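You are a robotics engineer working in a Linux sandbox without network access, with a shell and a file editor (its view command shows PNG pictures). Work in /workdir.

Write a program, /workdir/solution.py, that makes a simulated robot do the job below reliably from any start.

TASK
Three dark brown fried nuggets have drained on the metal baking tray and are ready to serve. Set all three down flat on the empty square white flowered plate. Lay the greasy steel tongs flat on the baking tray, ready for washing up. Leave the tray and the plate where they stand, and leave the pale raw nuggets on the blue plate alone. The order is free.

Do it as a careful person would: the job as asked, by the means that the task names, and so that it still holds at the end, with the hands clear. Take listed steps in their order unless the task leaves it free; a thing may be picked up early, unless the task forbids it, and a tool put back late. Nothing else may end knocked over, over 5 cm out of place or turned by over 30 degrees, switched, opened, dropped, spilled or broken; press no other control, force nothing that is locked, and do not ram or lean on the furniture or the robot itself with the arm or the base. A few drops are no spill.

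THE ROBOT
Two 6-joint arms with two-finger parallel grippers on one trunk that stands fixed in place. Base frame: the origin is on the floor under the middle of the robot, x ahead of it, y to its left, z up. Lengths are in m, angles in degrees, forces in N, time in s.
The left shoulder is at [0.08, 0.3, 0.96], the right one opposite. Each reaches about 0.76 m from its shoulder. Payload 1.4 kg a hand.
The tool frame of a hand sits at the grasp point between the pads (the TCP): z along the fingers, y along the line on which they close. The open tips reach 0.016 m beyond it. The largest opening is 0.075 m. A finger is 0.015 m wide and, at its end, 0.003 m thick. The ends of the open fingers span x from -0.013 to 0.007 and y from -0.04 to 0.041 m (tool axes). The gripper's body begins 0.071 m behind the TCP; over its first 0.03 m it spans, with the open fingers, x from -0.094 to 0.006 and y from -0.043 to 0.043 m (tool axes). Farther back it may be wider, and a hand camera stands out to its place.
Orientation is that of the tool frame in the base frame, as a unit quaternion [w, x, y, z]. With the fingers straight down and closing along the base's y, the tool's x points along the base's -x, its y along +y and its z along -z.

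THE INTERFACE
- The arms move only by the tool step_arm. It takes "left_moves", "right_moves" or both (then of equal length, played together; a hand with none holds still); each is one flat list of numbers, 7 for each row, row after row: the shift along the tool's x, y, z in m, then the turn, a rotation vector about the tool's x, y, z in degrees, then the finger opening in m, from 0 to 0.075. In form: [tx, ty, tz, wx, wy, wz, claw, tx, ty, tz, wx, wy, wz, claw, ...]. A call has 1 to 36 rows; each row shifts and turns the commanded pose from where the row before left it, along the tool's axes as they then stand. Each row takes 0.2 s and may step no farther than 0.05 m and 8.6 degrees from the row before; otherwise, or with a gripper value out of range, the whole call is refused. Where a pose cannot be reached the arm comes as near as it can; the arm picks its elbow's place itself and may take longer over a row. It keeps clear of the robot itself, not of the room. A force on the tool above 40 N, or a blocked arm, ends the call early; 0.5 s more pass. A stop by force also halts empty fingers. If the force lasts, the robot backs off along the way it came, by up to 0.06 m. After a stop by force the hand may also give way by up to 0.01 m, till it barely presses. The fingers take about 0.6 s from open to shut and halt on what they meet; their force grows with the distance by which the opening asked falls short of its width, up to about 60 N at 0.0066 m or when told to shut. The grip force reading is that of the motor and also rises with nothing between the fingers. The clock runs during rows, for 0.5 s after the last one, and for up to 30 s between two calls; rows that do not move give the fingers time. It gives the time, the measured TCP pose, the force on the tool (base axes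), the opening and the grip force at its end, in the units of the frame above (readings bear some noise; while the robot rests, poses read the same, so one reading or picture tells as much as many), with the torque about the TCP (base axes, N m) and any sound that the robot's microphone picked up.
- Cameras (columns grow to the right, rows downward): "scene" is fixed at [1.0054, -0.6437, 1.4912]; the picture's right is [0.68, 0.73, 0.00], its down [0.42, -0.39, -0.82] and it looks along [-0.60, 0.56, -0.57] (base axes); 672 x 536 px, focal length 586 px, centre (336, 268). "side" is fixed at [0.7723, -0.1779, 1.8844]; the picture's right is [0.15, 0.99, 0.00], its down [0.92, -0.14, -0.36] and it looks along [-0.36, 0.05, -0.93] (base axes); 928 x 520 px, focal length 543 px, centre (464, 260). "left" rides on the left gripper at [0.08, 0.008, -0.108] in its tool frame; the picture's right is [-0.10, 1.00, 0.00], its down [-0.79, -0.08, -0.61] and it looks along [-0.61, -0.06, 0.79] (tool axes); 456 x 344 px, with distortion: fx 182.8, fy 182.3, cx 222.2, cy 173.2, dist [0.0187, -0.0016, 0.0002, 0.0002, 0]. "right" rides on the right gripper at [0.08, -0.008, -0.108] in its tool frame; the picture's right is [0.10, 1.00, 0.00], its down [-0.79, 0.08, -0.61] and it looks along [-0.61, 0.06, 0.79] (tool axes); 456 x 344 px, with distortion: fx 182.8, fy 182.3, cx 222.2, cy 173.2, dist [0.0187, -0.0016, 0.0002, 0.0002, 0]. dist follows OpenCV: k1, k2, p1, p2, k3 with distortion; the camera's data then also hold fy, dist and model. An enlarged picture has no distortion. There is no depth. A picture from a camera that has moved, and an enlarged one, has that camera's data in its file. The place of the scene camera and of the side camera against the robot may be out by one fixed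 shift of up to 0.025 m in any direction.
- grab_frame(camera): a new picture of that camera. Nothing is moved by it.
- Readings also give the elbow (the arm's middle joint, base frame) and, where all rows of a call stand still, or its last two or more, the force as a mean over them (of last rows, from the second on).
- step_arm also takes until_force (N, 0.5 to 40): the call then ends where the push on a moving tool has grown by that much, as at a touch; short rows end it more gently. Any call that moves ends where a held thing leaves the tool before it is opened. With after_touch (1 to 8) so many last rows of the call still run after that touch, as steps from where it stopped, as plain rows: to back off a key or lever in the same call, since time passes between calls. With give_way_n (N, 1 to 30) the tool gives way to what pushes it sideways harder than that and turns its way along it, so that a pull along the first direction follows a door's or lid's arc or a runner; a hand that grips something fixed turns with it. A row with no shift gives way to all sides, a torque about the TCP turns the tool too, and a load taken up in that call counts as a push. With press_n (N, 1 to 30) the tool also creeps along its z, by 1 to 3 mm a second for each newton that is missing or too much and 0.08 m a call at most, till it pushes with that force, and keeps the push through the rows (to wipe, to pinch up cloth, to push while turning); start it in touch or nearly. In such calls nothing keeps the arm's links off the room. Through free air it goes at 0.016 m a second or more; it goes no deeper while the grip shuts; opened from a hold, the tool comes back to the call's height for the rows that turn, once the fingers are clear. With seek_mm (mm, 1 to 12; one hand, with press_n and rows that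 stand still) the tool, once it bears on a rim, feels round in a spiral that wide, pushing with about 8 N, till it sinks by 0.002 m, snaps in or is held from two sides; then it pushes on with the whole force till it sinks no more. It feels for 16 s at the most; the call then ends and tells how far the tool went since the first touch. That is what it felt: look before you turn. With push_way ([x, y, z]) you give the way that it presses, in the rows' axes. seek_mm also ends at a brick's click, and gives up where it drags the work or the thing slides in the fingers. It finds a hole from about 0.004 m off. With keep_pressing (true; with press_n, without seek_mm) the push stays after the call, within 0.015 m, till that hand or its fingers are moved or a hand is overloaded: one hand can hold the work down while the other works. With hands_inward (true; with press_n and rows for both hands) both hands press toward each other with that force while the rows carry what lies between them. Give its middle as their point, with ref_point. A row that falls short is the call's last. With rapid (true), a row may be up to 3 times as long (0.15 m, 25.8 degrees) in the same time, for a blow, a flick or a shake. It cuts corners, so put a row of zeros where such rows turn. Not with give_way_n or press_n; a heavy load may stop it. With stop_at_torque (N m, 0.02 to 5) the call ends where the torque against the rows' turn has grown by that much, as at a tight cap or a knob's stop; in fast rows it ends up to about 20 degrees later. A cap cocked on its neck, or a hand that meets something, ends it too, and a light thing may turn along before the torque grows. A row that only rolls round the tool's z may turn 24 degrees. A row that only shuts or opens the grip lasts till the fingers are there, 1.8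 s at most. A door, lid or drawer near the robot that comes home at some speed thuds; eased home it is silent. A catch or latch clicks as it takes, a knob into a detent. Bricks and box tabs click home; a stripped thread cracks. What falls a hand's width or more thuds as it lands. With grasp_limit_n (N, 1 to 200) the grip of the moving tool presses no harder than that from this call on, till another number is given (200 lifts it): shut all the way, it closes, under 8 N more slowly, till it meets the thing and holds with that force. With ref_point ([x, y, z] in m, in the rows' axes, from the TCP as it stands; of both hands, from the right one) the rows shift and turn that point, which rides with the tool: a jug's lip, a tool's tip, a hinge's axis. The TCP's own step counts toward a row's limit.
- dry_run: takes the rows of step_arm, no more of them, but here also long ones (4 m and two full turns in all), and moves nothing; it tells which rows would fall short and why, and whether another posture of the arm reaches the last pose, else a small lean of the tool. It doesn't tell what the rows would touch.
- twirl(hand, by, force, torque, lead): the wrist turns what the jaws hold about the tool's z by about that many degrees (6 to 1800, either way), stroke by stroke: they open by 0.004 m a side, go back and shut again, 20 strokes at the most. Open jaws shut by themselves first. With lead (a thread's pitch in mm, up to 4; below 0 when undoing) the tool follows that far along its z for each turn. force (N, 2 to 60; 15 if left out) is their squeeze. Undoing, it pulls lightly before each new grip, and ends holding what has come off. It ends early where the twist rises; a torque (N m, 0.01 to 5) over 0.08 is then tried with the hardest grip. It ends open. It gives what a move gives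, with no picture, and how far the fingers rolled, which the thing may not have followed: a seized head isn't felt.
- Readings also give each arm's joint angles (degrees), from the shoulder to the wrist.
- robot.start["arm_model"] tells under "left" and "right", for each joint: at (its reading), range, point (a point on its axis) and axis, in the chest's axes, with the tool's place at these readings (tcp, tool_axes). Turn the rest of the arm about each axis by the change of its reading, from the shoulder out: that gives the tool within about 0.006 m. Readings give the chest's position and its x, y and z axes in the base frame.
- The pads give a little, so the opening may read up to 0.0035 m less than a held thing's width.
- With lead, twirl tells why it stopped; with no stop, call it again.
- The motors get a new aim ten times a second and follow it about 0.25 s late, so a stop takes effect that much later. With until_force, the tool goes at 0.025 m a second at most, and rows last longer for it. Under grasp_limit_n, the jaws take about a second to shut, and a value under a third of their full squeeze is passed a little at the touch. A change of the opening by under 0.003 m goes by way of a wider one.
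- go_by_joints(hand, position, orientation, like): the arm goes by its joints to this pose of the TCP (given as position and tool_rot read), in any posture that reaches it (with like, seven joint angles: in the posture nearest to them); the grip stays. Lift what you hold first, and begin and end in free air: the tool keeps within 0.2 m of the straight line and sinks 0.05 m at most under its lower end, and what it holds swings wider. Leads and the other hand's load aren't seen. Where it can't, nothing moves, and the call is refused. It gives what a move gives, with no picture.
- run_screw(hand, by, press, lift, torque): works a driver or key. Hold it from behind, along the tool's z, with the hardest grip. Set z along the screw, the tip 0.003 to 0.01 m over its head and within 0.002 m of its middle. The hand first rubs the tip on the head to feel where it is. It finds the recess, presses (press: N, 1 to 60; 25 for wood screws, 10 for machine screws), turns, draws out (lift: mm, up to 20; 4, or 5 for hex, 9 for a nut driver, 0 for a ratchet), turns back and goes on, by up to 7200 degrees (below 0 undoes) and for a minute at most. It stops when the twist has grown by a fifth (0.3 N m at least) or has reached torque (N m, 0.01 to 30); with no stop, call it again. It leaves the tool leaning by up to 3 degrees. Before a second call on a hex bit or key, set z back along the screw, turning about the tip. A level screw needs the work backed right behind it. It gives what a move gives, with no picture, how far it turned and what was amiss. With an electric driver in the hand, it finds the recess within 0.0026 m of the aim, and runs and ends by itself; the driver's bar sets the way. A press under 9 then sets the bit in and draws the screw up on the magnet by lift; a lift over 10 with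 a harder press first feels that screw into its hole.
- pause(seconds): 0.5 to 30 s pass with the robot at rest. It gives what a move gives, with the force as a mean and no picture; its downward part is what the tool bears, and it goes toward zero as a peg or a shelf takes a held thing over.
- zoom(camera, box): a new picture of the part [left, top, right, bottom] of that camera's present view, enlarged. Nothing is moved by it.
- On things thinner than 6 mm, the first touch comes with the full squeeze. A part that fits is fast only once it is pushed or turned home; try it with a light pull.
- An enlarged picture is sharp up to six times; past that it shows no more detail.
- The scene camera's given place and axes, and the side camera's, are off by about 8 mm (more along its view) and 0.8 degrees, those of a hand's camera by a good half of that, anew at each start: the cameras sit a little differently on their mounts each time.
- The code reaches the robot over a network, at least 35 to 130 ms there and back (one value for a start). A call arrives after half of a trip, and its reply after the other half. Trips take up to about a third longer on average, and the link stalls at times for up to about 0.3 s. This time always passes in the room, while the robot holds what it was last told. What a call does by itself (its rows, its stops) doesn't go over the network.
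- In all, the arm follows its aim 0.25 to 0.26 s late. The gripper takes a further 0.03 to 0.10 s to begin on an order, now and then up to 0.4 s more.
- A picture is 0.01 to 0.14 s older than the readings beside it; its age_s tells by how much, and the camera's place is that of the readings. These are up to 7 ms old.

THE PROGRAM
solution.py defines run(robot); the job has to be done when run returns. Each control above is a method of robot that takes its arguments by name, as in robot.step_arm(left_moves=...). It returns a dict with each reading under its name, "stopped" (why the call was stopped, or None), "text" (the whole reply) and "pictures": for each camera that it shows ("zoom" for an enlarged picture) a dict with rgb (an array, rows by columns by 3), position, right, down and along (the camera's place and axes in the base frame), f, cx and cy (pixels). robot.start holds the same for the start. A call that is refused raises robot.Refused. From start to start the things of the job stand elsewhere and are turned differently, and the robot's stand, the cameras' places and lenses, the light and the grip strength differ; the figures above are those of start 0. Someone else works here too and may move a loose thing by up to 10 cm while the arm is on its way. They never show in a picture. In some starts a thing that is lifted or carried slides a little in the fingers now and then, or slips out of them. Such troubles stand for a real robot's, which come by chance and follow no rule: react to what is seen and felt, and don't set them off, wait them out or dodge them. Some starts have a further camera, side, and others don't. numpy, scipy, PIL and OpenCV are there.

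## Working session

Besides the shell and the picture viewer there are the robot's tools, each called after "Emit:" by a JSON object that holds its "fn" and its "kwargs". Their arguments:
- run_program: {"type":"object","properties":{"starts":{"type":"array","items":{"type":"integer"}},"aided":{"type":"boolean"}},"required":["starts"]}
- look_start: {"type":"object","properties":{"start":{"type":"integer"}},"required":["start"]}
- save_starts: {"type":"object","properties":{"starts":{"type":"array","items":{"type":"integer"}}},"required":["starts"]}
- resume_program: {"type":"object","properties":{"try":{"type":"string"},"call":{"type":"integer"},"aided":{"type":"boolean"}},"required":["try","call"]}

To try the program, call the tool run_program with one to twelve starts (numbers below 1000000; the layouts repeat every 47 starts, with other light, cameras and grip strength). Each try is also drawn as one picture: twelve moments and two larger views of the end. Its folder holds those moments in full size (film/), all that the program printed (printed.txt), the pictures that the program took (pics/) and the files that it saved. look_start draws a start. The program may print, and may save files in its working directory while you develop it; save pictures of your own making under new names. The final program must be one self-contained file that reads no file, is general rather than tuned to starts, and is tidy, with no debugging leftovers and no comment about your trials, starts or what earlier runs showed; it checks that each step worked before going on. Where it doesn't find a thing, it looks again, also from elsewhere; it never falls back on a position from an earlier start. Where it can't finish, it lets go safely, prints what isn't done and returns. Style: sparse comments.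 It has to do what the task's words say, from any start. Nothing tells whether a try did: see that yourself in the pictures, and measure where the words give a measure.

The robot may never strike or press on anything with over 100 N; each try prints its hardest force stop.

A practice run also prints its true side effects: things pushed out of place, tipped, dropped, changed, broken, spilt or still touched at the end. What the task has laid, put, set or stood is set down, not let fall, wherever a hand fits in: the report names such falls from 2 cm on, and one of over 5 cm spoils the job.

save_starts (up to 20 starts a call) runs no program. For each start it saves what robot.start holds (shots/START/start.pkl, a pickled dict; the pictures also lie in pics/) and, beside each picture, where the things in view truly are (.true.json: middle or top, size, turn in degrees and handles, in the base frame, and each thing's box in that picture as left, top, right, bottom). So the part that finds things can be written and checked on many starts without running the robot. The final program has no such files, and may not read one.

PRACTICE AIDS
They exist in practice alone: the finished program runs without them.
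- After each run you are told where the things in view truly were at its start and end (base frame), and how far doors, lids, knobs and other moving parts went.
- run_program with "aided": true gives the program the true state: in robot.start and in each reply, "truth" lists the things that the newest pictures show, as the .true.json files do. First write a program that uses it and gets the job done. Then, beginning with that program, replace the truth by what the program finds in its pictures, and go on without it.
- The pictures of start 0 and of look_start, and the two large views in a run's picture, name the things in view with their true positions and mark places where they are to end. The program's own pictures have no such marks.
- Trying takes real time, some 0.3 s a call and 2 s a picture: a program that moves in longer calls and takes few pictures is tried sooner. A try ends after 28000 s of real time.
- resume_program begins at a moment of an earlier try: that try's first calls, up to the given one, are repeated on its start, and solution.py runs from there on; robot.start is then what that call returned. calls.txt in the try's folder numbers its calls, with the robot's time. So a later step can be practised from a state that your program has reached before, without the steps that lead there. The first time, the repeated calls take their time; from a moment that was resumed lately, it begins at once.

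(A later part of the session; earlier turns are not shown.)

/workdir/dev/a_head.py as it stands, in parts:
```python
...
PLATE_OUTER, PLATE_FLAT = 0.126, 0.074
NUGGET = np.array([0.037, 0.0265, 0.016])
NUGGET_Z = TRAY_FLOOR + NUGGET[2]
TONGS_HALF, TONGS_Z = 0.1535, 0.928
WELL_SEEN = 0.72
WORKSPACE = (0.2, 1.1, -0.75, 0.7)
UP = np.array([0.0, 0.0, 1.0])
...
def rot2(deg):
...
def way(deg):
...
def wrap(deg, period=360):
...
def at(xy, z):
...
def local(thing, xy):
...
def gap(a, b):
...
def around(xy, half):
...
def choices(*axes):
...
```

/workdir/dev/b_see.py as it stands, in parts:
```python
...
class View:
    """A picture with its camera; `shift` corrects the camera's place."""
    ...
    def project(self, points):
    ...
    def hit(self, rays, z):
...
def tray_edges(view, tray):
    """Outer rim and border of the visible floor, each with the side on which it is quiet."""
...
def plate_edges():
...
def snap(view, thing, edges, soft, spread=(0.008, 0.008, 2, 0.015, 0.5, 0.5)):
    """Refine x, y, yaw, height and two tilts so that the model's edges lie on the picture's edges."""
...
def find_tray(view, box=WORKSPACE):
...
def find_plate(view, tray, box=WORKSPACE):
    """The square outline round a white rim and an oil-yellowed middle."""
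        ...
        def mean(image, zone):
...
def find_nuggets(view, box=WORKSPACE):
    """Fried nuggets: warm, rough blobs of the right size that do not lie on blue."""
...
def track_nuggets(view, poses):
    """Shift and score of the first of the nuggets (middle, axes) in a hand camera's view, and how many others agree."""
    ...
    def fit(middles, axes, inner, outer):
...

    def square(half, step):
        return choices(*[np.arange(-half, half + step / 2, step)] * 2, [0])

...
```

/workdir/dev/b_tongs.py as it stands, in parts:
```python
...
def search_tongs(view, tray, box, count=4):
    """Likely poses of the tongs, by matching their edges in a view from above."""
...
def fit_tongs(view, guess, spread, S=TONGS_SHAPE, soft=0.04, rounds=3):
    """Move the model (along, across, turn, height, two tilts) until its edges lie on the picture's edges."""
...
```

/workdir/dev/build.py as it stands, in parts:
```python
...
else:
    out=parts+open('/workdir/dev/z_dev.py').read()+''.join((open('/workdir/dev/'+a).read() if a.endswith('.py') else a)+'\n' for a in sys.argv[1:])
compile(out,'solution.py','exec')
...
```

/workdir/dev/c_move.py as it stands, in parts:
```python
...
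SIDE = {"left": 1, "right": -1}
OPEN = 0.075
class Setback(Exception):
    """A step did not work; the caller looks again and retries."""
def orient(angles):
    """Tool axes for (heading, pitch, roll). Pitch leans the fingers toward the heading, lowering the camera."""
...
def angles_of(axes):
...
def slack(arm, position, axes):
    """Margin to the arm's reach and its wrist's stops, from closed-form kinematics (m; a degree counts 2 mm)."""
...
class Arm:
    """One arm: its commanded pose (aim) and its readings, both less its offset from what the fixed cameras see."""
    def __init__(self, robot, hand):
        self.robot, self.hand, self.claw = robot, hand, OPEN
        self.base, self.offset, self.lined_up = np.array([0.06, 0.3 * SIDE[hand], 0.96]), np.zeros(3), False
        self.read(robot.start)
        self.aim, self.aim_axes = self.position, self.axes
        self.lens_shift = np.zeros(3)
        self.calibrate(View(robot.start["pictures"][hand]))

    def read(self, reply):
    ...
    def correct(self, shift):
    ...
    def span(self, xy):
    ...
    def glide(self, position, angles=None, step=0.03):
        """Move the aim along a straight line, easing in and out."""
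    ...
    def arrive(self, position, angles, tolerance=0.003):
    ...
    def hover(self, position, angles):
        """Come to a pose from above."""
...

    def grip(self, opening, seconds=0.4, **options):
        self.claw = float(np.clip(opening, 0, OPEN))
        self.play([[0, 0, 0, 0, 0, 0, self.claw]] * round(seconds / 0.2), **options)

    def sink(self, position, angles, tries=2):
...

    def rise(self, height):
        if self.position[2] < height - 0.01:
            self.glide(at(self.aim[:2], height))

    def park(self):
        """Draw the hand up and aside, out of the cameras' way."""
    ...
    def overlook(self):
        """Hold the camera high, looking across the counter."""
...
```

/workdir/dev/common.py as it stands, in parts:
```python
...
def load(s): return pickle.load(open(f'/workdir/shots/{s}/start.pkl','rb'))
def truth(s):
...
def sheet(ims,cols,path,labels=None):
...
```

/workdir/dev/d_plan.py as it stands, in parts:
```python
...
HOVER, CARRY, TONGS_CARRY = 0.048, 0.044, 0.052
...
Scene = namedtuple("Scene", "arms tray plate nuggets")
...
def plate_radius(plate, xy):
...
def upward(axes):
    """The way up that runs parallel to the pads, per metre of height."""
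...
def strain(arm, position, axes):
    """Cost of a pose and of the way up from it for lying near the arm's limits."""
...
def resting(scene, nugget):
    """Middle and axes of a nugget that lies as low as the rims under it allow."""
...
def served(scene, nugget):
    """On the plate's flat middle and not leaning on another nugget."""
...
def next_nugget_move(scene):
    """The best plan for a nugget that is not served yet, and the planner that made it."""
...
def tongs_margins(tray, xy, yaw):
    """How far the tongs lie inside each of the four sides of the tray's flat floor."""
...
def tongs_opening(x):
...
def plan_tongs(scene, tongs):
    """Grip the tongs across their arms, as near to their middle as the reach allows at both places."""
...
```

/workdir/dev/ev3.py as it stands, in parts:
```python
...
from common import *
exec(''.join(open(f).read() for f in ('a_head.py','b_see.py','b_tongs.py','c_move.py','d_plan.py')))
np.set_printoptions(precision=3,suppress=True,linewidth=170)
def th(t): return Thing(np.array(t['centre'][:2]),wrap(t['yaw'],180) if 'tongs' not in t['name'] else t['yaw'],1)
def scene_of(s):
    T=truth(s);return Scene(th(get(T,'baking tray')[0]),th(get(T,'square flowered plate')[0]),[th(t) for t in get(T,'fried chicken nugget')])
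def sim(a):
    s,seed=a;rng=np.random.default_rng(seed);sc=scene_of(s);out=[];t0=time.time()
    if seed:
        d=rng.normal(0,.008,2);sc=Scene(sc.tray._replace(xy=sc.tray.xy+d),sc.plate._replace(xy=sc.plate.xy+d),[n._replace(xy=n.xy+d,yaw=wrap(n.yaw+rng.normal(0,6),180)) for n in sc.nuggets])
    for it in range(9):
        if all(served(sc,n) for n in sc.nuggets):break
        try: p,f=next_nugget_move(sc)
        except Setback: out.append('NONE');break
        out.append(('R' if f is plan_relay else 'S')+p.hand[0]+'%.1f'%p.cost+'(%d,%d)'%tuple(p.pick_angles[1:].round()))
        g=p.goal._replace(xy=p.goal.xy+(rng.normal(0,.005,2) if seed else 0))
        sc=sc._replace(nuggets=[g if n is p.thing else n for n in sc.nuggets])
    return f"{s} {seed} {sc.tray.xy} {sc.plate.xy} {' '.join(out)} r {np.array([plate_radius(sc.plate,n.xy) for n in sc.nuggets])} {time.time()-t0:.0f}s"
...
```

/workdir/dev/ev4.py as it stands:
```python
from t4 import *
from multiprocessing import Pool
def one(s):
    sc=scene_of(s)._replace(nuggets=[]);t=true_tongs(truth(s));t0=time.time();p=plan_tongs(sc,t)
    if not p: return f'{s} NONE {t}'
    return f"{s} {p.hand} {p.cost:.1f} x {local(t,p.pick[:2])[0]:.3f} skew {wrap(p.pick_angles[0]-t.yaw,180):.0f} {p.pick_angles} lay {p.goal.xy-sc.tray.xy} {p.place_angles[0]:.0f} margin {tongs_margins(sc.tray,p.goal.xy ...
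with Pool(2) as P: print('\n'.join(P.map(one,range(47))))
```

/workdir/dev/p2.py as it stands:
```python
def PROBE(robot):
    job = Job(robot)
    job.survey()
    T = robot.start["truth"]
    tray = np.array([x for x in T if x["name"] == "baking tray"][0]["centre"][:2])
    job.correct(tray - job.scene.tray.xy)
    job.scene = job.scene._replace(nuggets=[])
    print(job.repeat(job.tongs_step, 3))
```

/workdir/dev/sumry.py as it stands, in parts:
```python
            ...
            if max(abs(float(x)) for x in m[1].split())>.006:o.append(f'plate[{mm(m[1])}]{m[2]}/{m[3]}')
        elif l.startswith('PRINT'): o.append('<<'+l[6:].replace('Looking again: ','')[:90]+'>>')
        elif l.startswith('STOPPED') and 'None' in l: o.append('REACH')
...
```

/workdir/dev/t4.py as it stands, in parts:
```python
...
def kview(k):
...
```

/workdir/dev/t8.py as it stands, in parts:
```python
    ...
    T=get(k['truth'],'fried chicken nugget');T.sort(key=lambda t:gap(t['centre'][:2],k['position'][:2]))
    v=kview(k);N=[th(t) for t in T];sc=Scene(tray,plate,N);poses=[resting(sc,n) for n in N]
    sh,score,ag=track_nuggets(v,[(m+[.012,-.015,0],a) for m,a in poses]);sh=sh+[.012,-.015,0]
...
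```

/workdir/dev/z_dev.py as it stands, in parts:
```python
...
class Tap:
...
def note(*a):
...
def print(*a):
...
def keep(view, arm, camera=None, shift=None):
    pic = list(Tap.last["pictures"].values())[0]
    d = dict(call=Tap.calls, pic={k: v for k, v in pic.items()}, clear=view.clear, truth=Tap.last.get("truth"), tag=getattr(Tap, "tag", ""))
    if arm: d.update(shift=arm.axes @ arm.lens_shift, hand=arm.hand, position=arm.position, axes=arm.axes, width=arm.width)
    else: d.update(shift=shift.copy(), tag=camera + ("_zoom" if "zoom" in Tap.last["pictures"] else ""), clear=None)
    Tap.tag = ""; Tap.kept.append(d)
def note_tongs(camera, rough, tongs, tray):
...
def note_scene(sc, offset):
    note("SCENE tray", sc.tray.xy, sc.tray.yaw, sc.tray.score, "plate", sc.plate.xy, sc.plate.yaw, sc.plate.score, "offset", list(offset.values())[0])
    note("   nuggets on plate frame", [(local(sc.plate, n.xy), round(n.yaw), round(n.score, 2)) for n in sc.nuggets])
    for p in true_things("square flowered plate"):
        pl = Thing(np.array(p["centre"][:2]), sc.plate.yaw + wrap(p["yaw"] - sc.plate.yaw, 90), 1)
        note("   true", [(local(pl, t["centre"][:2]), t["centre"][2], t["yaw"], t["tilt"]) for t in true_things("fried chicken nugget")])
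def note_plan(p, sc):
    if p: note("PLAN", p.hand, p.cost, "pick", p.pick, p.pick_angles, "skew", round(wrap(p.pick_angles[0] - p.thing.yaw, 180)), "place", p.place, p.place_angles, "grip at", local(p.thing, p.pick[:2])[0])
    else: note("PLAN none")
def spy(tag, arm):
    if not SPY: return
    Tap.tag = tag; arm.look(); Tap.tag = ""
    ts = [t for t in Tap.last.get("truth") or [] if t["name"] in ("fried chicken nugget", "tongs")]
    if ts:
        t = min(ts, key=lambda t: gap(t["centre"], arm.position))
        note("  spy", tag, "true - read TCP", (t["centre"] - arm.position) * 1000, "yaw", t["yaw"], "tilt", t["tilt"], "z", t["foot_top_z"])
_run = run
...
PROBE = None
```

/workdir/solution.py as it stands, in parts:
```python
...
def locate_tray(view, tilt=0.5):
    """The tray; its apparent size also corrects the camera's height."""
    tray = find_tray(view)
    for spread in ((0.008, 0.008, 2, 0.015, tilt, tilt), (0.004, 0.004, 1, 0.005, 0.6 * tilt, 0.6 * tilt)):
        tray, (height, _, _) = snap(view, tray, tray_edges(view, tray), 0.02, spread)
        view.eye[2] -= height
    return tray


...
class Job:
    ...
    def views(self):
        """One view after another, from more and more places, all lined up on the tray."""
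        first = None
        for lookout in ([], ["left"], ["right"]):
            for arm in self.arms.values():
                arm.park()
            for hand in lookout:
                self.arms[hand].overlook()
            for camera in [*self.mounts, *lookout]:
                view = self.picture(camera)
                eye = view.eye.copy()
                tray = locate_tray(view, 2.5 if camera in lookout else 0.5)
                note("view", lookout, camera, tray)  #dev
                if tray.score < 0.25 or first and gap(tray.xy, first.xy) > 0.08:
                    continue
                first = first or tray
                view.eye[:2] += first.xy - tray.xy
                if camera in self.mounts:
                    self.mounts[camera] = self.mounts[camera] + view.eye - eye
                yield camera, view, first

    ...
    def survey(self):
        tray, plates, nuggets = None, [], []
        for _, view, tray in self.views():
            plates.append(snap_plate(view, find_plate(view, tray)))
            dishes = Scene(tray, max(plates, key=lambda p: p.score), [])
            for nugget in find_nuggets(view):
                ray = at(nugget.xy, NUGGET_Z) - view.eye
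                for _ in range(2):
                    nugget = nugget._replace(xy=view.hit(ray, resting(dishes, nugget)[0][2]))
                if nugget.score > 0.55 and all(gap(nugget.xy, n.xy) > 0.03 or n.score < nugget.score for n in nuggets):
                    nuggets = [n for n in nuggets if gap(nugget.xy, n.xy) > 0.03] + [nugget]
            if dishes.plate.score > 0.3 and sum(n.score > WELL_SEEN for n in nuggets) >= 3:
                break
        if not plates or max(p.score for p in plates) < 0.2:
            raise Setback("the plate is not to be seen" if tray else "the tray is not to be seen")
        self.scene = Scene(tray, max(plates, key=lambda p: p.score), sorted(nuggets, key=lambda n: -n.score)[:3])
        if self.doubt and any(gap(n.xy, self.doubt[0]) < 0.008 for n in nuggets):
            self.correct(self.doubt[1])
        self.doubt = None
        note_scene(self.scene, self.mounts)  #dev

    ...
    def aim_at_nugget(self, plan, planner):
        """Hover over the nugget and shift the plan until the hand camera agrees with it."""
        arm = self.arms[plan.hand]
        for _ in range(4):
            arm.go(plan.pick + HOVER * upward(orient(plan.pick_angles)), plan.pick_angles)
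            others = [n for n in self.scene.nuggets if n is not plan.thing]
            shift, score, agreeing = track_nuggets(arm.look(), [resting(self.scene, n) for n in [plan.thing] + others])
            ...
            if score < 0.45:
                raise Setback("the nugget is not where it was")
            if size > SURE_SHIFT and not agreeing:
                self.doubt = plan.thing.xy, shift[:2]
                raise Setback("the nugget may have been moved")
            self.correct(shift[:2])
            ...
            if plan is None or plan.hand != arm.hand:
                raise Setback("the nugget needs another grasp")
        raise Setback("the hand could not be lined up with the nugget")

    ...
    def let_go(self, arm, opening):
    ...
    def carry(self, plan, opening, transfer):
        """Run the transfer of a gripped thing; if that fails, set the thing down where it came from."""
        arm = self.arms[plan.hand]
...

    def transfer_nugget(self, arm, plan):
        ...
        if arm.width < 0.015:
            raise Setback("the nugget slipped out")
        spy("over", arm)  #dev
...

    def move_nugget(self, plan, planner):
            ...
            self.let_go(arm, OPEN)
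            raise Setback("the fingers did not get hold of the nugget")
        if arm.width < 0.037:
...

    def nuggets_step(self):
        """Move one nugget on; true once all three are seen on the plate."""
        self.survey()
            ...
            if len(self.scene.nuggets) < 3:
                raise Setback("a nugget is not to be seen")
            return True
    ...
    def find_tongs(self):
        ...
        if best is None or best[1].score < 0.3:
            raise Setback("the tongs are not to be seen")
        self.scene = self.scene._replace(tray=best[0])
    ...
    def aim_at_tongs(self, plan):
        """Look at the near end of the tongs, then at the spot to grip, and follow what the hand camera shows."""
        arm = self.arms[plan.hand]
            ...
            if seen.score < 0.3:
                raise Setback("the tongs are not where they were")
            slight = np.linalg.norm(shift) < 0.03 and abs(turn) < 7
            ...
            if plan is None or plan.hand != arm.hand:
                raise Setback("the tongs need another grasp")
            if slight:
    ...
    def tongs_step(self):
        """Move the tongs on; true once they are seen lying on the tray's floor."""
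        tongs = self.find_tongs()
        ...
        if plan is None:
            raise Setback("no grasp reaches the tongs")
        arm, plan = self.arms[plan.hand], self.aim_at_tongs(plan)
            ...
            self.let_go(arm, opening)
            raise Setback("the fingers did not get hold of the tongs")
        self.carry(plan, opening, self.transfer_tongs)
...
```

```bash
cd /workdir/dev; python3 - <<'E'
def sub(f,pairs):
    s=open(f).read()
    for a,b in pairs:
        assert s.count(a)>=1,(f,a)
        s=s.replace(a,b)
    open(f,'w').write(s)
sub('c_move.py',[
('''    def grip(self, opening,''','''    def lift(self, position, angles):
        self.glide(position, angles, 0.012)
        self.arrive(position, angles, 0.004)

    def stretches(self, position, angles, length):
        """Poses along the way, at which the trim can be renewed."""
        start, first = self.position, angles_of(self.axes)
        count = int((gap(position, start) + 0.001 * abs(angles - first).max()) / length) + 1
        return [(start + (position - start) * k / count, first + (angles - first) * k / count) for k in range(1, count + 1)]

    def ferry(self, position, angles):
        for pose in self.stretches(position, angles, 0.12):
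            self.shift(*pose, 0.025)
        self.arrive(position, angles)

    def grip(self, opening,'''),
])
sub('z_dev.py',[
('p.hand, p.cost','p.arm.hand, p.cost'),
('shift=arm.axes @ arm.lens_shift, hand=arm.hand, position=arm.position,','shift=arm.axes @ arm.lens_shift, hand=arm.hand, position=arm.position + arm.offset,'),
('key=lambda t: gap(t["centre"], arm.position))','key=lambda t: gap(t["centre"], arm.position + arm.offset))'),
('(t["centre"] - arm.position) * 1000','(t["centre"] - arm.position - arm.offset) * 1000'),
('"offset", list(offset.values())[0])','"offset", [a.offset for a in sc.arms])'),
])
sub('ev3.py',[
("def scene_of(s):","class FA(Arm):\n    def __init__(s,h): s.hand=h;s.base=np.array([.06,.3*SIDE[h],.96])\nARMS=[FA(h) for h in SIDE]\ndef scene_of(s):"),
("return Scene(th(","return Scene(ARMS,th("),("sc=Scene(sc.tray","sc=Scene(ARMS,sc.tray"),("p.hand[0]","p.arm.hand[0]")])
sub('ev4.py',[("p.hand","p.arm.hand")])
sub('t8.py',[("Scene(tray,","Scene(ARMS,tray,")])
open('p2.py','w').write('''def PROBE(robot):
    job = Job(robot)
    job.survey()
    T = robot.start["truth"]
    tray = np.array([x for x in T if x["name"] == "baking tray"][0]["centre"][:2])
    job.line_up(job.arms["right"], at(tray - job.scene.tray.xy, 0.0))
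    job.scene = job.scene._replace(nuggets=[])
    print(job.repeat(job.tongs_step, 3))
''')
E
cat > e_job.py <<'E'


# ---------------------------------------------------------------- the job

SURE_SHIFT = 0.022


def moved(thing, shift, turn=0):
    return thing._replace(xy=thing.xy + shift, yaw=thing.yaw + turn)


def locate_tray(view, tilt=0.5):
    """The tray; its apparent size also corrects the camera's height."""
    tray = find_tray(view)
    for spread in ((0.008, 0.008, 2, 0.015, tilt, tilt), (0.004, 0.004, 1, 0.005, 0.6 * tilt, 0.6 * tilt)):
        tray, (height, _, _) = snap(view, tray, tray_edges(view, tray), 0.02, spread)
        view.eye[2] -= height
    return tray


def snap_tray(view, tray):
    return snap(view, tray, tray_edges(view, tray), 0.02, (0.008, 0.008, 2, 0.002, 0.3, 0.3))[0]


def snap_plate(view, plate):
    return snap(view, plate, plate_edges(), 0.01, (0.006, 0.006, 3, 0.003, 0.1, 0.1))[0]


class Job:
    def __init__(self, robot):
        self.robot = robot
        self.arms = {hand: Arm(robot, hand) for hand in SIDE}
        self.mounts = {name: np.zeros(3) for name in ("side", "scene") if name in robot.start["pictures"]}
        self.scene = Scene(list(self.arms.values()), None, None, [])
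        self.doubt = None
        self.tongs_carried = 0

    def picture(self, camera, box=None):
        if camera in self.arms:
            return self.arms[camera].look(box)
        if box is None:
            view = View(self.robot.grab_frame(camera=camera)["pictures"][camera], self.mounts[camera])
        else:
            view = View(self.robot.zoom(camera=camera, box=box)["pictures"]["zoom"], self.mounts[camera])
        keep(view, None, camera, self.mounts[camera])  #dev
        return view

    def views(self):
        """One view after another, from more and more places, all lined up on the tray."""
        first = None
        for lookout in ([], ["left"], ["right"]):
            for arm in self.arms.values():
                arm.park()
            for hand in lookout:
                self.arms[hand].overlook()
            for camera in [*self.mounts, *lookout]:
                view = self.picture(camera)
                eye = view.eye.copy()
                tray = locate_tray(view, 2.5 if camera in lookout else 0.5)
                note("view", lookout, camera, tray)  #dev
                if tray.score < 0.25 or first and gap(tray.xy, first.xy) > 0.08:
                    continue
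                first = first or tray
                view.eye[:2] += first.xy - tray.xy
                if camera in self.mounts:
                    self.mounts[camera] = self.mounts[camera] + view.eye - eye
                yield camera, view, first

    def line_up(self, arm, shift):
        """The hand's camera sees things this far from where they were expected; the first such shift goes for both arms."""
        for other in self.arms.values():
            if other is arm or not other.lined_up:
                wanted = other.offset + shift * [1, 1, other is arm]
                other.correct(np.clip(wanted, (-0.07, -0.07, -0.012), (0.07, 0.07, 0.024)) - other.offset)
        arm.lined_up = True

    def survey(self):
        tray, plates, nuggets = None, [], []
        for _, view, tray in self.views():
            plates.append(snap_plate(view, find_plate(view, tray)))
            dishes = self.scene._replace(tray=tray, plate=max(plates, key=lambda p: p.score))
            for nugget in find_nuggets(view):
                ray = at(nugget.xy, NUGGET_Z) - view.eye
                for _ in range(2):
                    nugget = nugget._replace(xy=view.hit(ray, resting(dishes, nugget)[0][2]))
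                if nugget.score > 0.55 and all(gap(nugget.xy, n.xy) > 0.03 or n.score < nugget.score for n in nuggets):
                    nuggets = [n for n in nuggets if gap(nugget.xy, n.xy) > 0.03] + [nugget]
            if dishes.plate.score > 0.3 and sum(n.score > WELL_SEEN for n in nuggets) >= 3:
                break
        if not plates or max(p.score for p in plates) < 0.2:
            raise Setback("the plate is not to be seen" if tray else "the tray is not to be seen")
        self.scene = dishes._replace(nuggets=sorted(nuggets, key=lambda n: -n.score)[:3])
        if self.doubt and any(gap(n.xy, self.doubt[0]) < 0.008 for n in nuggets):
            self.line_up(*self.doubt[1:])
        self.doubt = None
        note_scene(self.scene, self.mounts)  #dev

    def shift_of(self, dish):
        """How far the tray or the plate has been moved since it was last surveyed."""
        view, box = self.picture(next(iter(self.mounts))), around(dish.xy, 0.32)
        is_tray = dish is self.scene.tray
        refine = snap_tray if is_tray else snap_plate
        seen = refine(view, dish)
        note("still", seen.xy - dish.xy, seen.score, dish.score)  #dev
        if seen.score < 0.8 * dish.score:
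            anew = refine(view, find_tray(view, box) if is_tray else find_plate(view, self.scene.tray, box))
            note("anew", anew.xy - dish.xy, anew.score)  #dev
            if anew.score > seen.score + 0.08 and gap(anew.xy, dish.xy) < 0.13:
                seen = anew
        sure = gap(seen.xy, dish.xy) > 0.01 and seen.score > 0.6 * dish.score
        return at((seen.xy - dish.xy) * sure, 0.0)

    def aim_at_nugget(self, plan, planner):
        """Hover over the nugget and correct the arm until its camera agrees with the survey."""
        arm, nugget = plan.arm, plan.thing
        poses = [resting(self.scene, n) for n in sorted(self.scene.nuggets, key=lambda n: n is not nugget)]
        for _ in range(5):
            arm.hover(plan.pick + HOVER * upward(orient(plan.pick_angles)), plan.pick_angles)
            shift, score, agreeing = track_nuggets(arm.look(), poses)
            note("seen", shift, score, agreeing)  #dev
            if score < 0.45:
                raise Setback("the nugget is not where it was")
            if np.linalg.norm(shift[:2]) > SURE_SHIFT and not agreeing:
                self.doubt = nugget.xy, arm, shift
                raise Setback("the nugget may have been moved")
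            self.line_up(arm, shift)
            if np.linalg.norm(shift) < 0.009:
                return plan
            if np.isinf(strain(arm, np.array([plan.pick, plan.place]), orient([plan.pick_angles, plan.place_angles]))).any():
                plan = planner(self.scene, nugget)
                note_plan(plan, self.scene)  #dev
                if plan is None or plan.arm is not arm:
                    raise Setback("the nugget needs another grasp")
        raise Setback("the hand could not be lined up with the nugget")

    def descend(self, plan):
        plan.arm.sink(plan.pick + 0.028 * upward(orient(plan.pick_angles)), plan.pick_angles, 4)
        plan.arm.sink(plan.pick, plan.pick_angles)
        spy("down", plan.arm)  #dev

    def carry(self, plan, opening, transfer):
        """Run the transfer of a gripped thing; if that fails, set the thing down where it came from."""
        arm = plan.arm
        # Heights count from where the grip has come to be; the hand hangs the lower the farther it reaches.
        higher = (arm.position - plan.pick) * UP
        droop = 0.04 * (arm.span(plan.place[:2]) - arm.span(plan.pick[:2])) * UP
        plan = plan._replace(pick=plan.pick + higher, place=plan.place + higher + droop)
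        try:
            transfer(arm, plan)
        except Setback:
            arm.grip(0, 0.8)
            if arm.width > 0.002:
                if gap(arm.position[:2], plan.pick[:2]) > 0.02:
                    arm.lift(at(arm.position[:2], plan.pick[2] + TONGS_CARRY), angles_of(arm.axes))
                    arm.ferry(plan.pick + TONGS_CARRY * UP, plan.pick_angles)
                arm.sink(plan.pick, plan.pick_angles)
            raise
        finally:
            arm.let_go(opening)

    def transfer_nugget(self, arm, plan):
        arm.lift(plan.pick + CARRY * UP, plan.pick_angles)
        spy("up", arm)  #dev
        arm.ferry(plan.place + CARRY * UP, plan.place_angles)
        onto_plate = plate_radius(self.scene.plate, plan.goal.xy) < PLATE_OUTER
        place = plan.place + self.shift_of(self.scene.plate if onto_plate else self.scene.tray)
        if gap(place, plan.place) > 0:
            arm.ferry(place + CARRY * UP, plan.place_angles)
        note("width", arm.width)  #dev
        if arm.width < 0.015:
            raise Setback("the nugget slipped out")
        spy("over", arm)  #dev
        arm.sink(place - 0.001 * UP, plan.place_angles)
        spy("laid", arm)  #dev

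    def move_nugget(self, plan, planner):
        note_plan(plan, self.scene)  #dev
        arm, plan = plan.arm, self.aim_at_nugget(plan, planner)
        self.descend(plan)
        arm.grip(0, 1.6, grasp_limit_n=14)
        note("width", arm.width)  #dev
        if not 0.022 < arm.width < 0.072:
            arm.let_go(OPEN)
            raise Setback("the fingers did not get hold of the nugget")
        if arm.width < 0.037:
            # It is held on edge: set down aslant, it keels over flat.
            place = plan.place + 0.008 * UP
            slants = [np.r_[plan.place_angles[:2], roll] for roll in (-25, 25)]
            plan = plan._replace(place=place, place_angles=max(slants, key=lambda a: slack(arm, place, orient(a))))
        self.carry(plan, arm.width + 0.016, self.transfer_nugget)

    def nuggets_step(self):
        """Move one nugget on; true once all three are seen on the plate."""
        self.survey()
        if all(served(self.scene, n) for n in self.scene.nuggets):
            if len(self.scene.nuggets) < 3:
                raise Setback("a nugget is not to be seen")
            return True
        self.move_nugget(*next_nugget_move(self.scene))
        return False

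    def enlarged(self, camera, view, tongs):
        ends = view.project(at(tongs.xy + choices((-0.2, 0.2), (-0.05, 0.05)) @ rot2(tongs.yaw).T, TONGS_Z))
        size = np.array(view.clear.shape[::-1])
        half = size * min(max((np.ptp(ends, axis=0) / size).max(), 0.2), 1) / 2
        middle = np.clip(ends.mean(0), half, size - half)
        close = self.picture(camera, [int(v) for v in (*(middle - half), *(middle + half))])
        close.eye = view.eye
        return close

    def find_tongs(self):
        best = None
        for camera, view, tray in self.views():
            tilt = 2 if camera in self.arms else 0.5
            spread = (0.012, 0.004, 1.5, 0.003, tilt, tilt)
            box = (tray.xy[0] - 0.3, tray.xy[0] + 0.45, WORKSPACE[2] / 2, WORKSPACE[3])
            rough = max((fit_tongs(view, t, spread, rounds=2) for t in search_tongs(view, tray, box)), key=lambda t: t.score)
            tongs = fit_tongs(self.enlarged(camera, view, rough), rough, spread)
            note_tongs(camera, rough, tongs, tray)  #dev
            if best is None or tongs.score > best[1].score:
                best = tray, tongs
            if tongs.score > 0.5:
                break
        if best is None or best[1].score < 0.3:
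            raise Setback("the tongs are not to be seen")
        self.scene = self.scene._replace(tray=best[0])
        return best[1]

    def aim_at_tongs(self, plan):
        """Look at the near end of the tongs, then at the spot to grip, and follow what the hand camera shows."""
        arm, scene = plan.arm, self.scene
        for look in range(4):
            tongs, ahead = plan.thing, way(plan.pick_angles[0])
            back = max(TONGS_HALF - 0.03 + (plan.pick[:2] - tongs.xy) @ ahead, 0)
            arm.hover(plan.pick + at(-back * ahead, HOVER + 0.006), plan.pick_angles)
            Tap.tag = "inspect"  #dev
            seen = fit_tongs(arm.look(), tongs, (0.025, 0.012, 3, 0.006, 1.5, 1.5), rounds=5)
            shift, turn = seen.xy - tongs.xy, wrap(seen.yaw - tongs.yaw)
            size = np.linalg.norm(shift)
            note("inspect", local(tongs, seen.xy), turn, seen.score, fit_tongs.rest)  #dev
            if seen.score < 0.3:
                raise Setback("the tongs are not where they were")
            if look == 0 and size < 0.06 and abs(turn) < 8:
                # As much of this as the arm itself may be off by goes for the tray too.
                shift *= SURE_SHIFT / max(size, SURE_SHIFT)
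                self.line_up(arm, at(shift, 0.0))
                seen, scene = moved(seen, -shift), scene._replace(tray=moved(scene.tray, 0, turn))
            plan = plan_tongs(scene, seen)
            note_plan(plan, self.scene)  #dev
            if plan is None or plan.arm is not arm:
                raise Setback("the tongs need another grasp")
            if size < 0.03 and abs(turn) < 8:
                break
        arm.hover(plan.pick + (HOVER + 0.006) * UP, plan.pick_angles)
        Tap.tag = "hover"  #dev
        tongs = plan.thing
        seen = fit_tongs(arm.look(), tongs, (0.003, 0.008, 2, 0.006, 1.5, 1.5))
        across = way(tongs.yaw + 90)
        aside = (seen.xy + rot2(seen.yaw - tongs.yaw) @ (plan.pick[:2] - tongs.xy) - plan.pick[:2]) @ across
        note("hover", local(tongs, seen.xy), wrap(seen.yaw - tongs.yaw), seen.score, aside, fit_tongs.rest)  #dev
        if seen.score < 0.3 or abs(aside) > 0.015:
            raise Setback("the tongs are not where they were")
        self.line_up(arm, at(aside * across, 0.4 * (tongs.lift + seen.lift)))
        return plan

    def transfer_tongs(self, arm, plan):
        overhang = (plan.thing.xy - plan.pick[:2]) @ way(plan.pick_angles[0])
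        nose_up = np.array([0, 22 * overhang, 0])
        arm.lift(plan.pick + TONGS_CARRY * UP, plan.pick_angles + nose_up)
        spy("up", arm)  #dev
        # Should the tray shift meanwhile, the tongs may be touching it: go higher, and follow it.
        shift, higher = np.zeros(3), 0 * UP
        for position, angles in arm.stretches(plan.place + TONGS_CARRY * UP, plan.place_angles + nose_up, 0.055):
            arm.shift(position + shift + higher, angles, 0.015)
            note("  stretch", (position + shift + higher - arm.position) * 1000, (arm.aim - arm.position) * 1000)  #dev
            spy("way", arm)  #dev
            seen = self.shift_of(self.scene.tray)
            if gap(seen, shift) > 0.013:
                shift, higher = seen, 0.025 * UP
                arm.shift(at(arm.position[:2], position[2]) + higher, angles, 0.015)
        arm.ferry(plan.place + shift + higher + TONGS_CARRY * UP, plan.place_angles + nose_up)
        note("width", arm.width)  #dev
        if arm.width < 0.002:
            raise Setback("the tongs slipped out")
        arm.sink(plan.place + shift, plan.place_angles, 3)
        spy("laid", arm)  #dev

    def tongs_step(self):
        """Move the tongs on; true once they are seen lying on the tray's floor."""
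        tongs = self.find_tongs()
        if tongs_margins(self.scene.tray, tongs.xy, tongs.yaw).min() > -0.002 * self.tongs_carried:
            return True
        if self.tongs_carried >= 4:
            raise Setback("the tongs do not come to lie on the tray's floor")
        plan = plan_tongs(self.scene, tongs)
        note_plan(plan, self.scene)  #dev
        if plan is None:
            raise Setback("no grasp reaches the tongs")
        arm, plan = plan.arm, self.aim_at_tongs(plan)
        opening = tongs_opening(local(plan.thing, plan.pick[:2])[0])
        arm.grip(opening, 0.6, grasp_limit_n=200)
        self.descend(plan)
        for _ in range(8):
            before = arm.width
            arm.grip(0, 1.0)
            note("width", arm.width)  #dev
            if before - arm.width < 0.0008:
                break
        if not 0.002 < arm.width < 0.03:
            arm.let_go(opening)
            raise Setback("the fingers did not get hold of the tongs")
        self.tongs_carried += 1
        self.carry(plan, opening, self.transfer_tongs)
        return False

    def repeat(self, step, tries):
        for _ in range(tries):
            try:
                if step():
                    return True
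            except Setback as trouble:
                print("Looking again:", trouble)
        return False


def run(robot):
    job = Job(robot)
    nuggets = job.repeat(job.nuggets_step, 14)
    tongs = job.repeat(job.tongs_step, 7)
    print(nuggets, tongs)
E
python3 - <<'E'
s=open('c_move.py').read()
s=s.replace('''    def rise(self, height):''','''    def let_go(self, opening):
        self.grip(opening, 1.0)
        self.glide(self.aim + 0.06 * upward(self.axes), step=0.012)

    def rise(self, height):''')
open('c_move.py','w').write(s)
E
R="012_* 013_*" python3 t8.py; python3 ev4.py | cut -c1-150 | awk 'NR%4==0 || $3>8'
```

```text
12_start12 84 [11. 40.  4.] [-1.  5.  5.] 0.93 2 tilt 37 25 z 0.938 0.939
12_start12 95 [ 5. 44.  5.] [4. 4. 2.] 0.95 2 tilt 53 30 z 0.939 0.94
12_start12 101 [ 5. 44.  4.] [ 7.  5. -0.] 0.96 2 tilt 53 30 z 0.939 0.94
12_start12 106 [ 5. 44.  5.] [ 7.  5. -0.] 0.96 2 tilt 53 30 z 0.939 0.94
12_start12 112 [-3. 44.  8.] [3. 3. 2.] 0.96 2 tilt 53 30 z 0.939 0.94
12_start12 115 [ 5. 44.  8.] [4. 0. 4.] 0.90 2 tilt 53 30 z 0.939 0.94
12_start12 129 [ 9. 44.  8.] [5. 6. 2.] 0.97 2 tilt 17 16 z 0.935 0.937
12_start12 132 [17. 44. -4.] [8. 8. 0.] 0.95 2 tilt 17 16 z 0.935 0.937
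13_start86 37 [-81.  44.   3.] [ 12. -24.   5.] 0.67 1 tilt 0 0 z 0.933 0.934
13_start86 43 [-81.  48.   4.] [ 10. -17.   6.] 0.73 1 tilt 0 0 z 0.933 0.934
13_start86 47 [-81.  48.   4.] [ 10. -20.   4.] 0.65 0 tilt 0 0 z 0.933 0.934
13_start86 99 [-62.  48.  17.] [ 23. -29.  10.] 0.55 0 tilt 0 0 z 0.933 0.934
13_start86 105 [-61.  48.  25.] [ 13. -20.  14.] 0.74 1 tilt 0 0 z 0.933 0.934
13_start86 117 [-59.  48.  24.] [  9. -16.  14.] 0.79 0 tilt 0 0 z 0.933 0.934
13_start86 122 [-43.  48.  12.] [ 24. -19.  10.] 0.63 0 tilt 0 0 z 0.933 0.934
13_start86 127 [-60.  48.  24.] [  9. -16.  13.] 0.77 0 tilt 0 0 z 0.933 0.934
[[ -1.882 -28.98   -7.6     0.554]
 [ -0.554 -18.795  -5.6     0.721]
 [  6.615   1.983  -0.4     0.894]
 [ 12.331  12.783   9.6     0.961]
 [ 23.763  14.901  13.6     0.968]]
3 left 3.3 x 0.090 skew 0 [-9. 46.  0.] lay [ 0. -0.] -20 margin [0.031 0.04  0.024 0.057] 5.2s
7 left 7.5 x -0.113 skew -4 [ 3. 49.  0.] lay [-0.005  0.01 ] -24 margin [0.031 0.038 0.029 0.04 ] 1.1s
11 left 1.0 x 0.045 skew 0 [ 0. 34.  0.] lay [ 0.005 -0.01 ] -24 margin [0.029 0.04  0.031 0.038] 1.3s
15 left 2.4 x 0.067 skew 0 [-21.  43.   0.] lay [ 0. -0.] -20 margin [0.031 0.04  0.024 0.057] 2.4s
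19 left 1.8 x 0.067 skew 0 [24. 40.  0.] lay [0.005 0.01 ] 24 margin [0.029 0.038 0.031 0.04 ] 1.3s
23 left 1.7 x -0.068 skew 0 [ 1. 37.  0.] lay [-0.005  0.01 ] -24 margin [0.031 0.038 0.029 0.04 ] 1.5s
27 left 1.5 x -0.045 skew 0 [17. 40.  0.] lay [-0.005  0.01 ] -24 margin [0.031 0.038 0.029 0.04 ] 1.2s
31 left 1.6 x 0.045 skew 0 [-2. 43.  0.] lay [ 0.005 -0.01 ] -24 margin [0.029 0.04  0.031 0.038] 1.6s
35 left 4.3 x 0.112 skew 0 [-1. 46.  0.] lay [ 0.005 -0.01 ] -24 margin [0.029 0.04  0.031 0.038] 1.2s
38 left 24.6 x -0.135 skew -4 [20. 52. -8.] lay [-0.005  0.01 ] -24 margin [0.031 0.038 0.029 0.04 ] 0.9s
39 left 1.4 x -0.045 skew 0 [18. 40.  0.] lay [-0.005  0.01 ] -24 margin [0.031 0.038 0.029 0.04 ] 1.4s
40 left 19.5 x 0.135 skew -4 [ 1. 52. -4.] lay [ 0.005 -0.01 ] -24 margin [0.029 0.04  0.031 0.038] 0.9s
42 left 16.9 x -0.135 skew 0 [-7. 52.  0.] lay [-0.005  0.01 ] -24 margin [0.031 0.038 0.029 0.04 ] 0.9s
43 left 1.6 x 0.045 skew 0 [ 2. 43.  0.] lay [ 0.005 -0.01 ] -24 margin [0.029 0.04  0.031 0.038] 1.8s
```

```bash
cd /workdir/dev; cat > t13.py <<'E'
from t4 import *
import os
d,*calls=os.environ['R'].split();calls=[int(c) for c in calls]
last=truth(int(d.split('start')[1])%47);tray,plate=th(get(last,'baking tray')[0]),th(get(last,'square flowered plate')[0])
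ims=[];L=[]
for k in pickle.load(open(f'../runs/{d}/kept.pkl','rb')):
    if k['call'] not in calls: continue
    T=get(k['truth'],'fried chicken nugget');T.sort(key=lambda t:gap(t['centre'][:2],k['position'][:2]))
    v=kview(k);N=[th(t) for t in T];sc=Scene(ARMS,tray,plate,N);poses=[resting(sc,n) for n in N]
    sh,score,ag=track_nuggets(v,poses);print(k['call'],sh*1000,score,T[0]['size'],T[0]['yaw'],v.eye-poses[0][0]-sh)
    m,axes=poses[0];m=m+sh
    sight=(m-v.eye)@axes/NUGGET;ac=np.cross(sight,UP);pl=np.stack([ac,np.cross(ac,sight)]);pl/=np.linalg.norm(pl,axis=1,keepdims=True)
    P=v.project(m+np.array([way(a) for a in range(0,360,9)])@pl*NUGGET@axes.T)
    c=P.mean(0).astype(int);x0,y0=np.clip(c-75,0,[306,194]);im=cv2.resize(v.rgb[y0:y0+150,x0:x0+150],None,fx=3,fy=3,interpolation=cv2.INTER_CUBIC)
    for p in (P-[x0,y0]+.5)*3:cv2.circle(im,tuple(int(x) for x in p),2,(0,255,0),-1)
    ims.append(im);L.append(k['call'])
sheet(ims,4,'../view/a.png',L)
E
R="013_start86 37 43 47 99 105 117 122 129" python3 t13.py; grep lens ../runs/013_start86/log.txt
```

```text
37 [ 12.143 -24.265   5.2  ] 0.6684345 [0.07, 0.051, 0.03] -90.0 [-0.023  0.152  0.071]
43 [ 10.391 -16.663   5.8  ] 0.733134 [0.07, 0.051, 0.03] -90.0 [-0.017  0.12   0.063]
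47 [ 10.176 -19.532   4.   ] 0.65070134 [0.07, 0.051, 0.03] -90.0 [-0.019  0.133  0.061]
99 [ 22.723 -28.98    9.6  ] 0.5535506 [0.072, 0.052, 0.03] -90.0 [-0.093  0.132  0.068]
105 [ 14.205 -20.75   12.8  ] 0.7172898 [0.072, 0.052, 0.03] -90.0 [-0.082  0.102  0.071]
117 [  9.499 -16.031  13.6  ] 0.79094315 [0.072, 0.052, 0.03] -80.0 [-0.081  0.087  0.068]
122 [ 23.763 -19.329   9.6  ] 0.62723374 [0.072, 0.052, 0.03] -80.0 [-0.118  0.091  0.063]
129 [ 15.951 -14.576  11.2  ] 0.71895415 [0.072, 0.052, 0.03] -80.0 [-0.098  0.092  0.064]
[0 0s] lens left [-0.    -0.001 -0.   ] 0.662
[0 0s] lens right [-0.003 -0.003  0.004] 0.722
```

View /workdir/view/a.png

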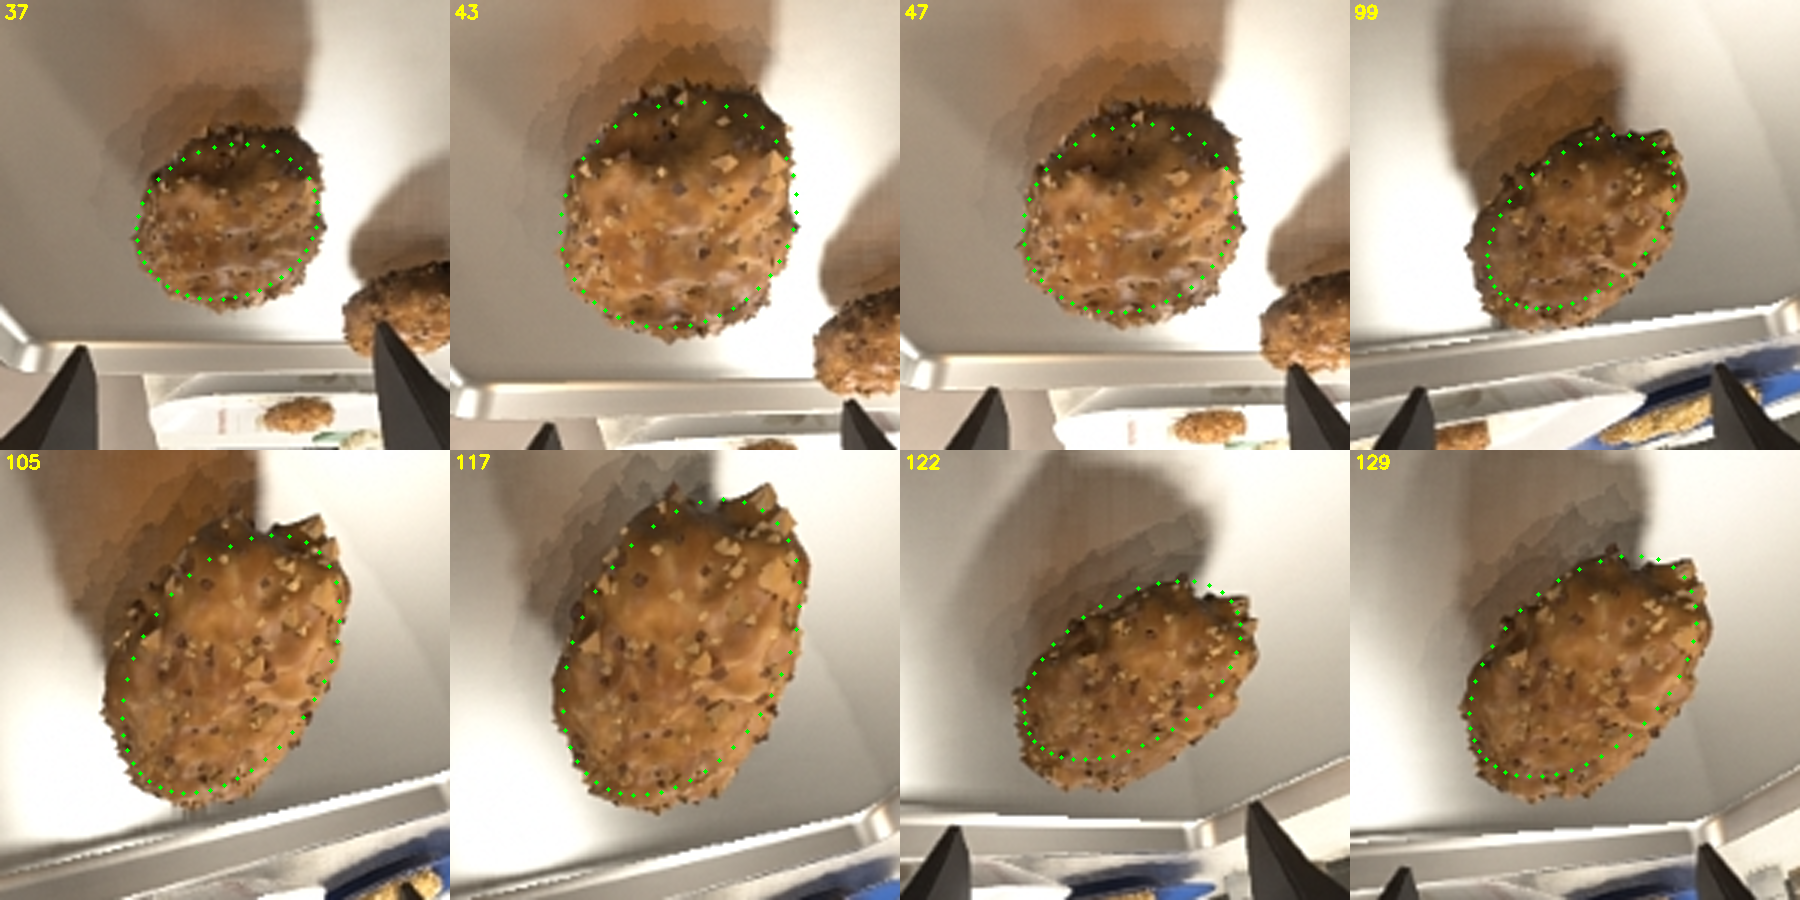

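```bash
cd /workdir/dev; python3 - <<'E'
s=open('b_see.py').read()
i=s.index('    def square(half, step):')
s=s[:i]+'''    def beam(centre, across, along):
        """Places round a point, spread across the line of sight and along it."""
        ray = centre - view.eye
        side = np.cross(ray, UP)
        frame = np.array([side, np.cross(side, ray), ray])
        steps = choices(*[np.linspace(-across, across, 11)] * 2, np.linspace(-along, along, 17))
        return centre + steps @ (frame / np.linalg.norm(frame, axis=1, keepdims=True))

    coarse = choices(*[np.arange(-0.064, 0.065, 0.004)] * 2, [0])
    support = np.maximum([fit(middle + coarse, axes, (0.4, 0.7), (1.35,)) for middle, axes in poses], 0) ** 2
    middle, axes = poses[0]
    found = middle + coarse[(support.sum(0) + 0.3 * support[0] - 90 * (coarse ** 2).sum(1)).argmax()]

    # The nugget's apparent size tells its distance, and so how low the hand hangs.
    loose, tight = ((0.7, 0.8, 0.9), (1.1, 1.2, 1.3)), ((0.82, 0.88, 0.94), (1.06, 1.12, 1.18))
    turns = Rotation.from_euler("zx", choices((-12, 0, 12), (-18, 0, 18) if axes[2, 2] < 0.98 else [0]), degrees=True)
    lie = axes
    for across, along, rings in ((0.01, 0.048, loose), (0.004, 0.016, tight)):
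        places = beam(found, across, along)
        scores = fit(places, lie, *rings) - 20 * np.maximum(abs(places[:, 2] - middle[2] - 0.006) - 0.018, 0)
        found = places[np.argsort(-scores)[:10]].mean(0)
        lie = max(axes @ turns.as_matrix(), key=lambda a: fit(found[None], a, *tight)[0])
    nearby = choices(*[np.arange(-0.012, 0.013, 0.002)] * 2, [0]) + found - middle
    agreeing = sum(fit(m + nearby, a, *loose).max() > 0.5 for m, a in poses[1:])
    return found - middle, fit(found[None], lie, *loose)[0], agreeing
'''
open('b_see.py','w').write(s)
E
R="012_* 013_*" python3 t8.py;R="013_start86 37 43 47 99 105 117 122 129" python3 t13.py
```

```text
12_start12 84 [11. 40.  4.] [-0.  5.  5.] 0.94 2 tilt 37 25 z 0.938 0.939
12_start12 95 [ 5. 44.  5.] [ 7.  4. -0.] 0.95 2 tilt 53 30 z 0.939 0.94
12_start12 101 [ 5. 44.  4.] [ 7.  4. -0.] 0.96 2 tilt 53 30 z 0.939 0.94
12_start12 106 [ 5. 44.  5.] [ 7.  5. -1.] 0.96 2 tilt 53 30 z 0.939 0.94
12_start12 112 [-3. 44.  8.] [7. 3. 0.] 0.95 2 tilt 53 30 z 0.939 0.94
12_start12 115 [ 5. 44.  8.] [4. 1. 4.] 0.91 2 tilt 53 30 z 0.939 0.94
12_start12 129 [ 9. 44.  8.] [4. 6. 2.] 0.96 2 tilt 17 16 z 0.935 0.937
12_start12 132 [17. 44. -4.] [8. 8. 0.] 0.96 2 tilt 17 16 z 0.935 0.937
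13_start86 37 [-81.  44.   3.] [ 12. -23.   6.] 0.67 1 tilt 0 0 z 0.933 0.934
13_start86 43 [-81.  48.   4.] [ 10. -17.   6.] 0.73 1 tilt 0 0 z 0.933 0.934
13_start86 47 [-81.  48.   4.] [ 10. -16.   6.] 0.67 1 tilt 0 0 z 0.933 0.934
13_start86 99 [-62.  48.  17.] [  9. -11.  20.] 0.80 1 tilt 0 0 z 0.933 0.934
13_start86 105 [-61.  48.  25.] [  5. -10.  19.] 0.88 1 tilt 0 0 z 0.933 0.934
13_start86 117 [-59.  48.  24.] [  5. -11.  19.] 0.98 0 tilt 0 0 z 0.933 0.934
13_start86 122 [-43.  48.  12.] [ 9. -9. 21.] 0.97 1 tilt 0 0 z 0.933 0.934
13_start86 127 [-60.  48.  24.] [  5. -11.  19.] 0.97 0 tilt 0 0 z 0.933 0.934
13_start86 129 [-52.  48.  16.] [ 7. -7. 20.] 0.98 0 tilt 0 0 z 0.933 0.934
[[ -1.972 -23.251  -7.724   0.669]
 [ -0.381 -13.161  -5.585   0.755]
 [  6.677   1.811  -0.548   0.914]
 [ 11.562  11.214  19.259   0.966]
 [ 12.466  13.736  21.308   0.979]]
37 [ 12.238 -23.492   5.4  ] 0.6721585 [0.07, 0.051, 0.03] -90.0 [-0.023  0.151  0.07 ]
43 [ 10.287 -16.908   5.593] 0.7368748 [0.07, 0.051, 0.03] -90.0 [-0.017  0.12   0.064]
47 [ 10.185 -16.371   5.825] 0.6696675 [0.07, 0.051, 0.03] -90.0 [-0.019  0.13   0.06 ]
99 [  8.477 -10.844  20.336] 0.7993048 [0.072, 0.052, 0.03] -90.0 [-0.078  0.114  0.057]
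105 [  5.365 -10.048  19.301] 0.8744619 [0.072, 0.052, 0.03] -90.0 [-0.073  0.092  0.064]
117 [  4.437 -10.632  19.438] 0.97821444 [0.072, 0.052, 0.03] -80.0 [-0.076  0.082  0.062]
122 [ 8.414 -8.7   21.4  ] 0.9663636 [0.072, 0.052, 0.03] -80.0 [-0.103  0.08   0.051]
129 [ 7.085 -7.074 19.585] 0.9802037 [0.072, 0.052, 0.03] -80.0 [-0.09   0.085  0.055]
```

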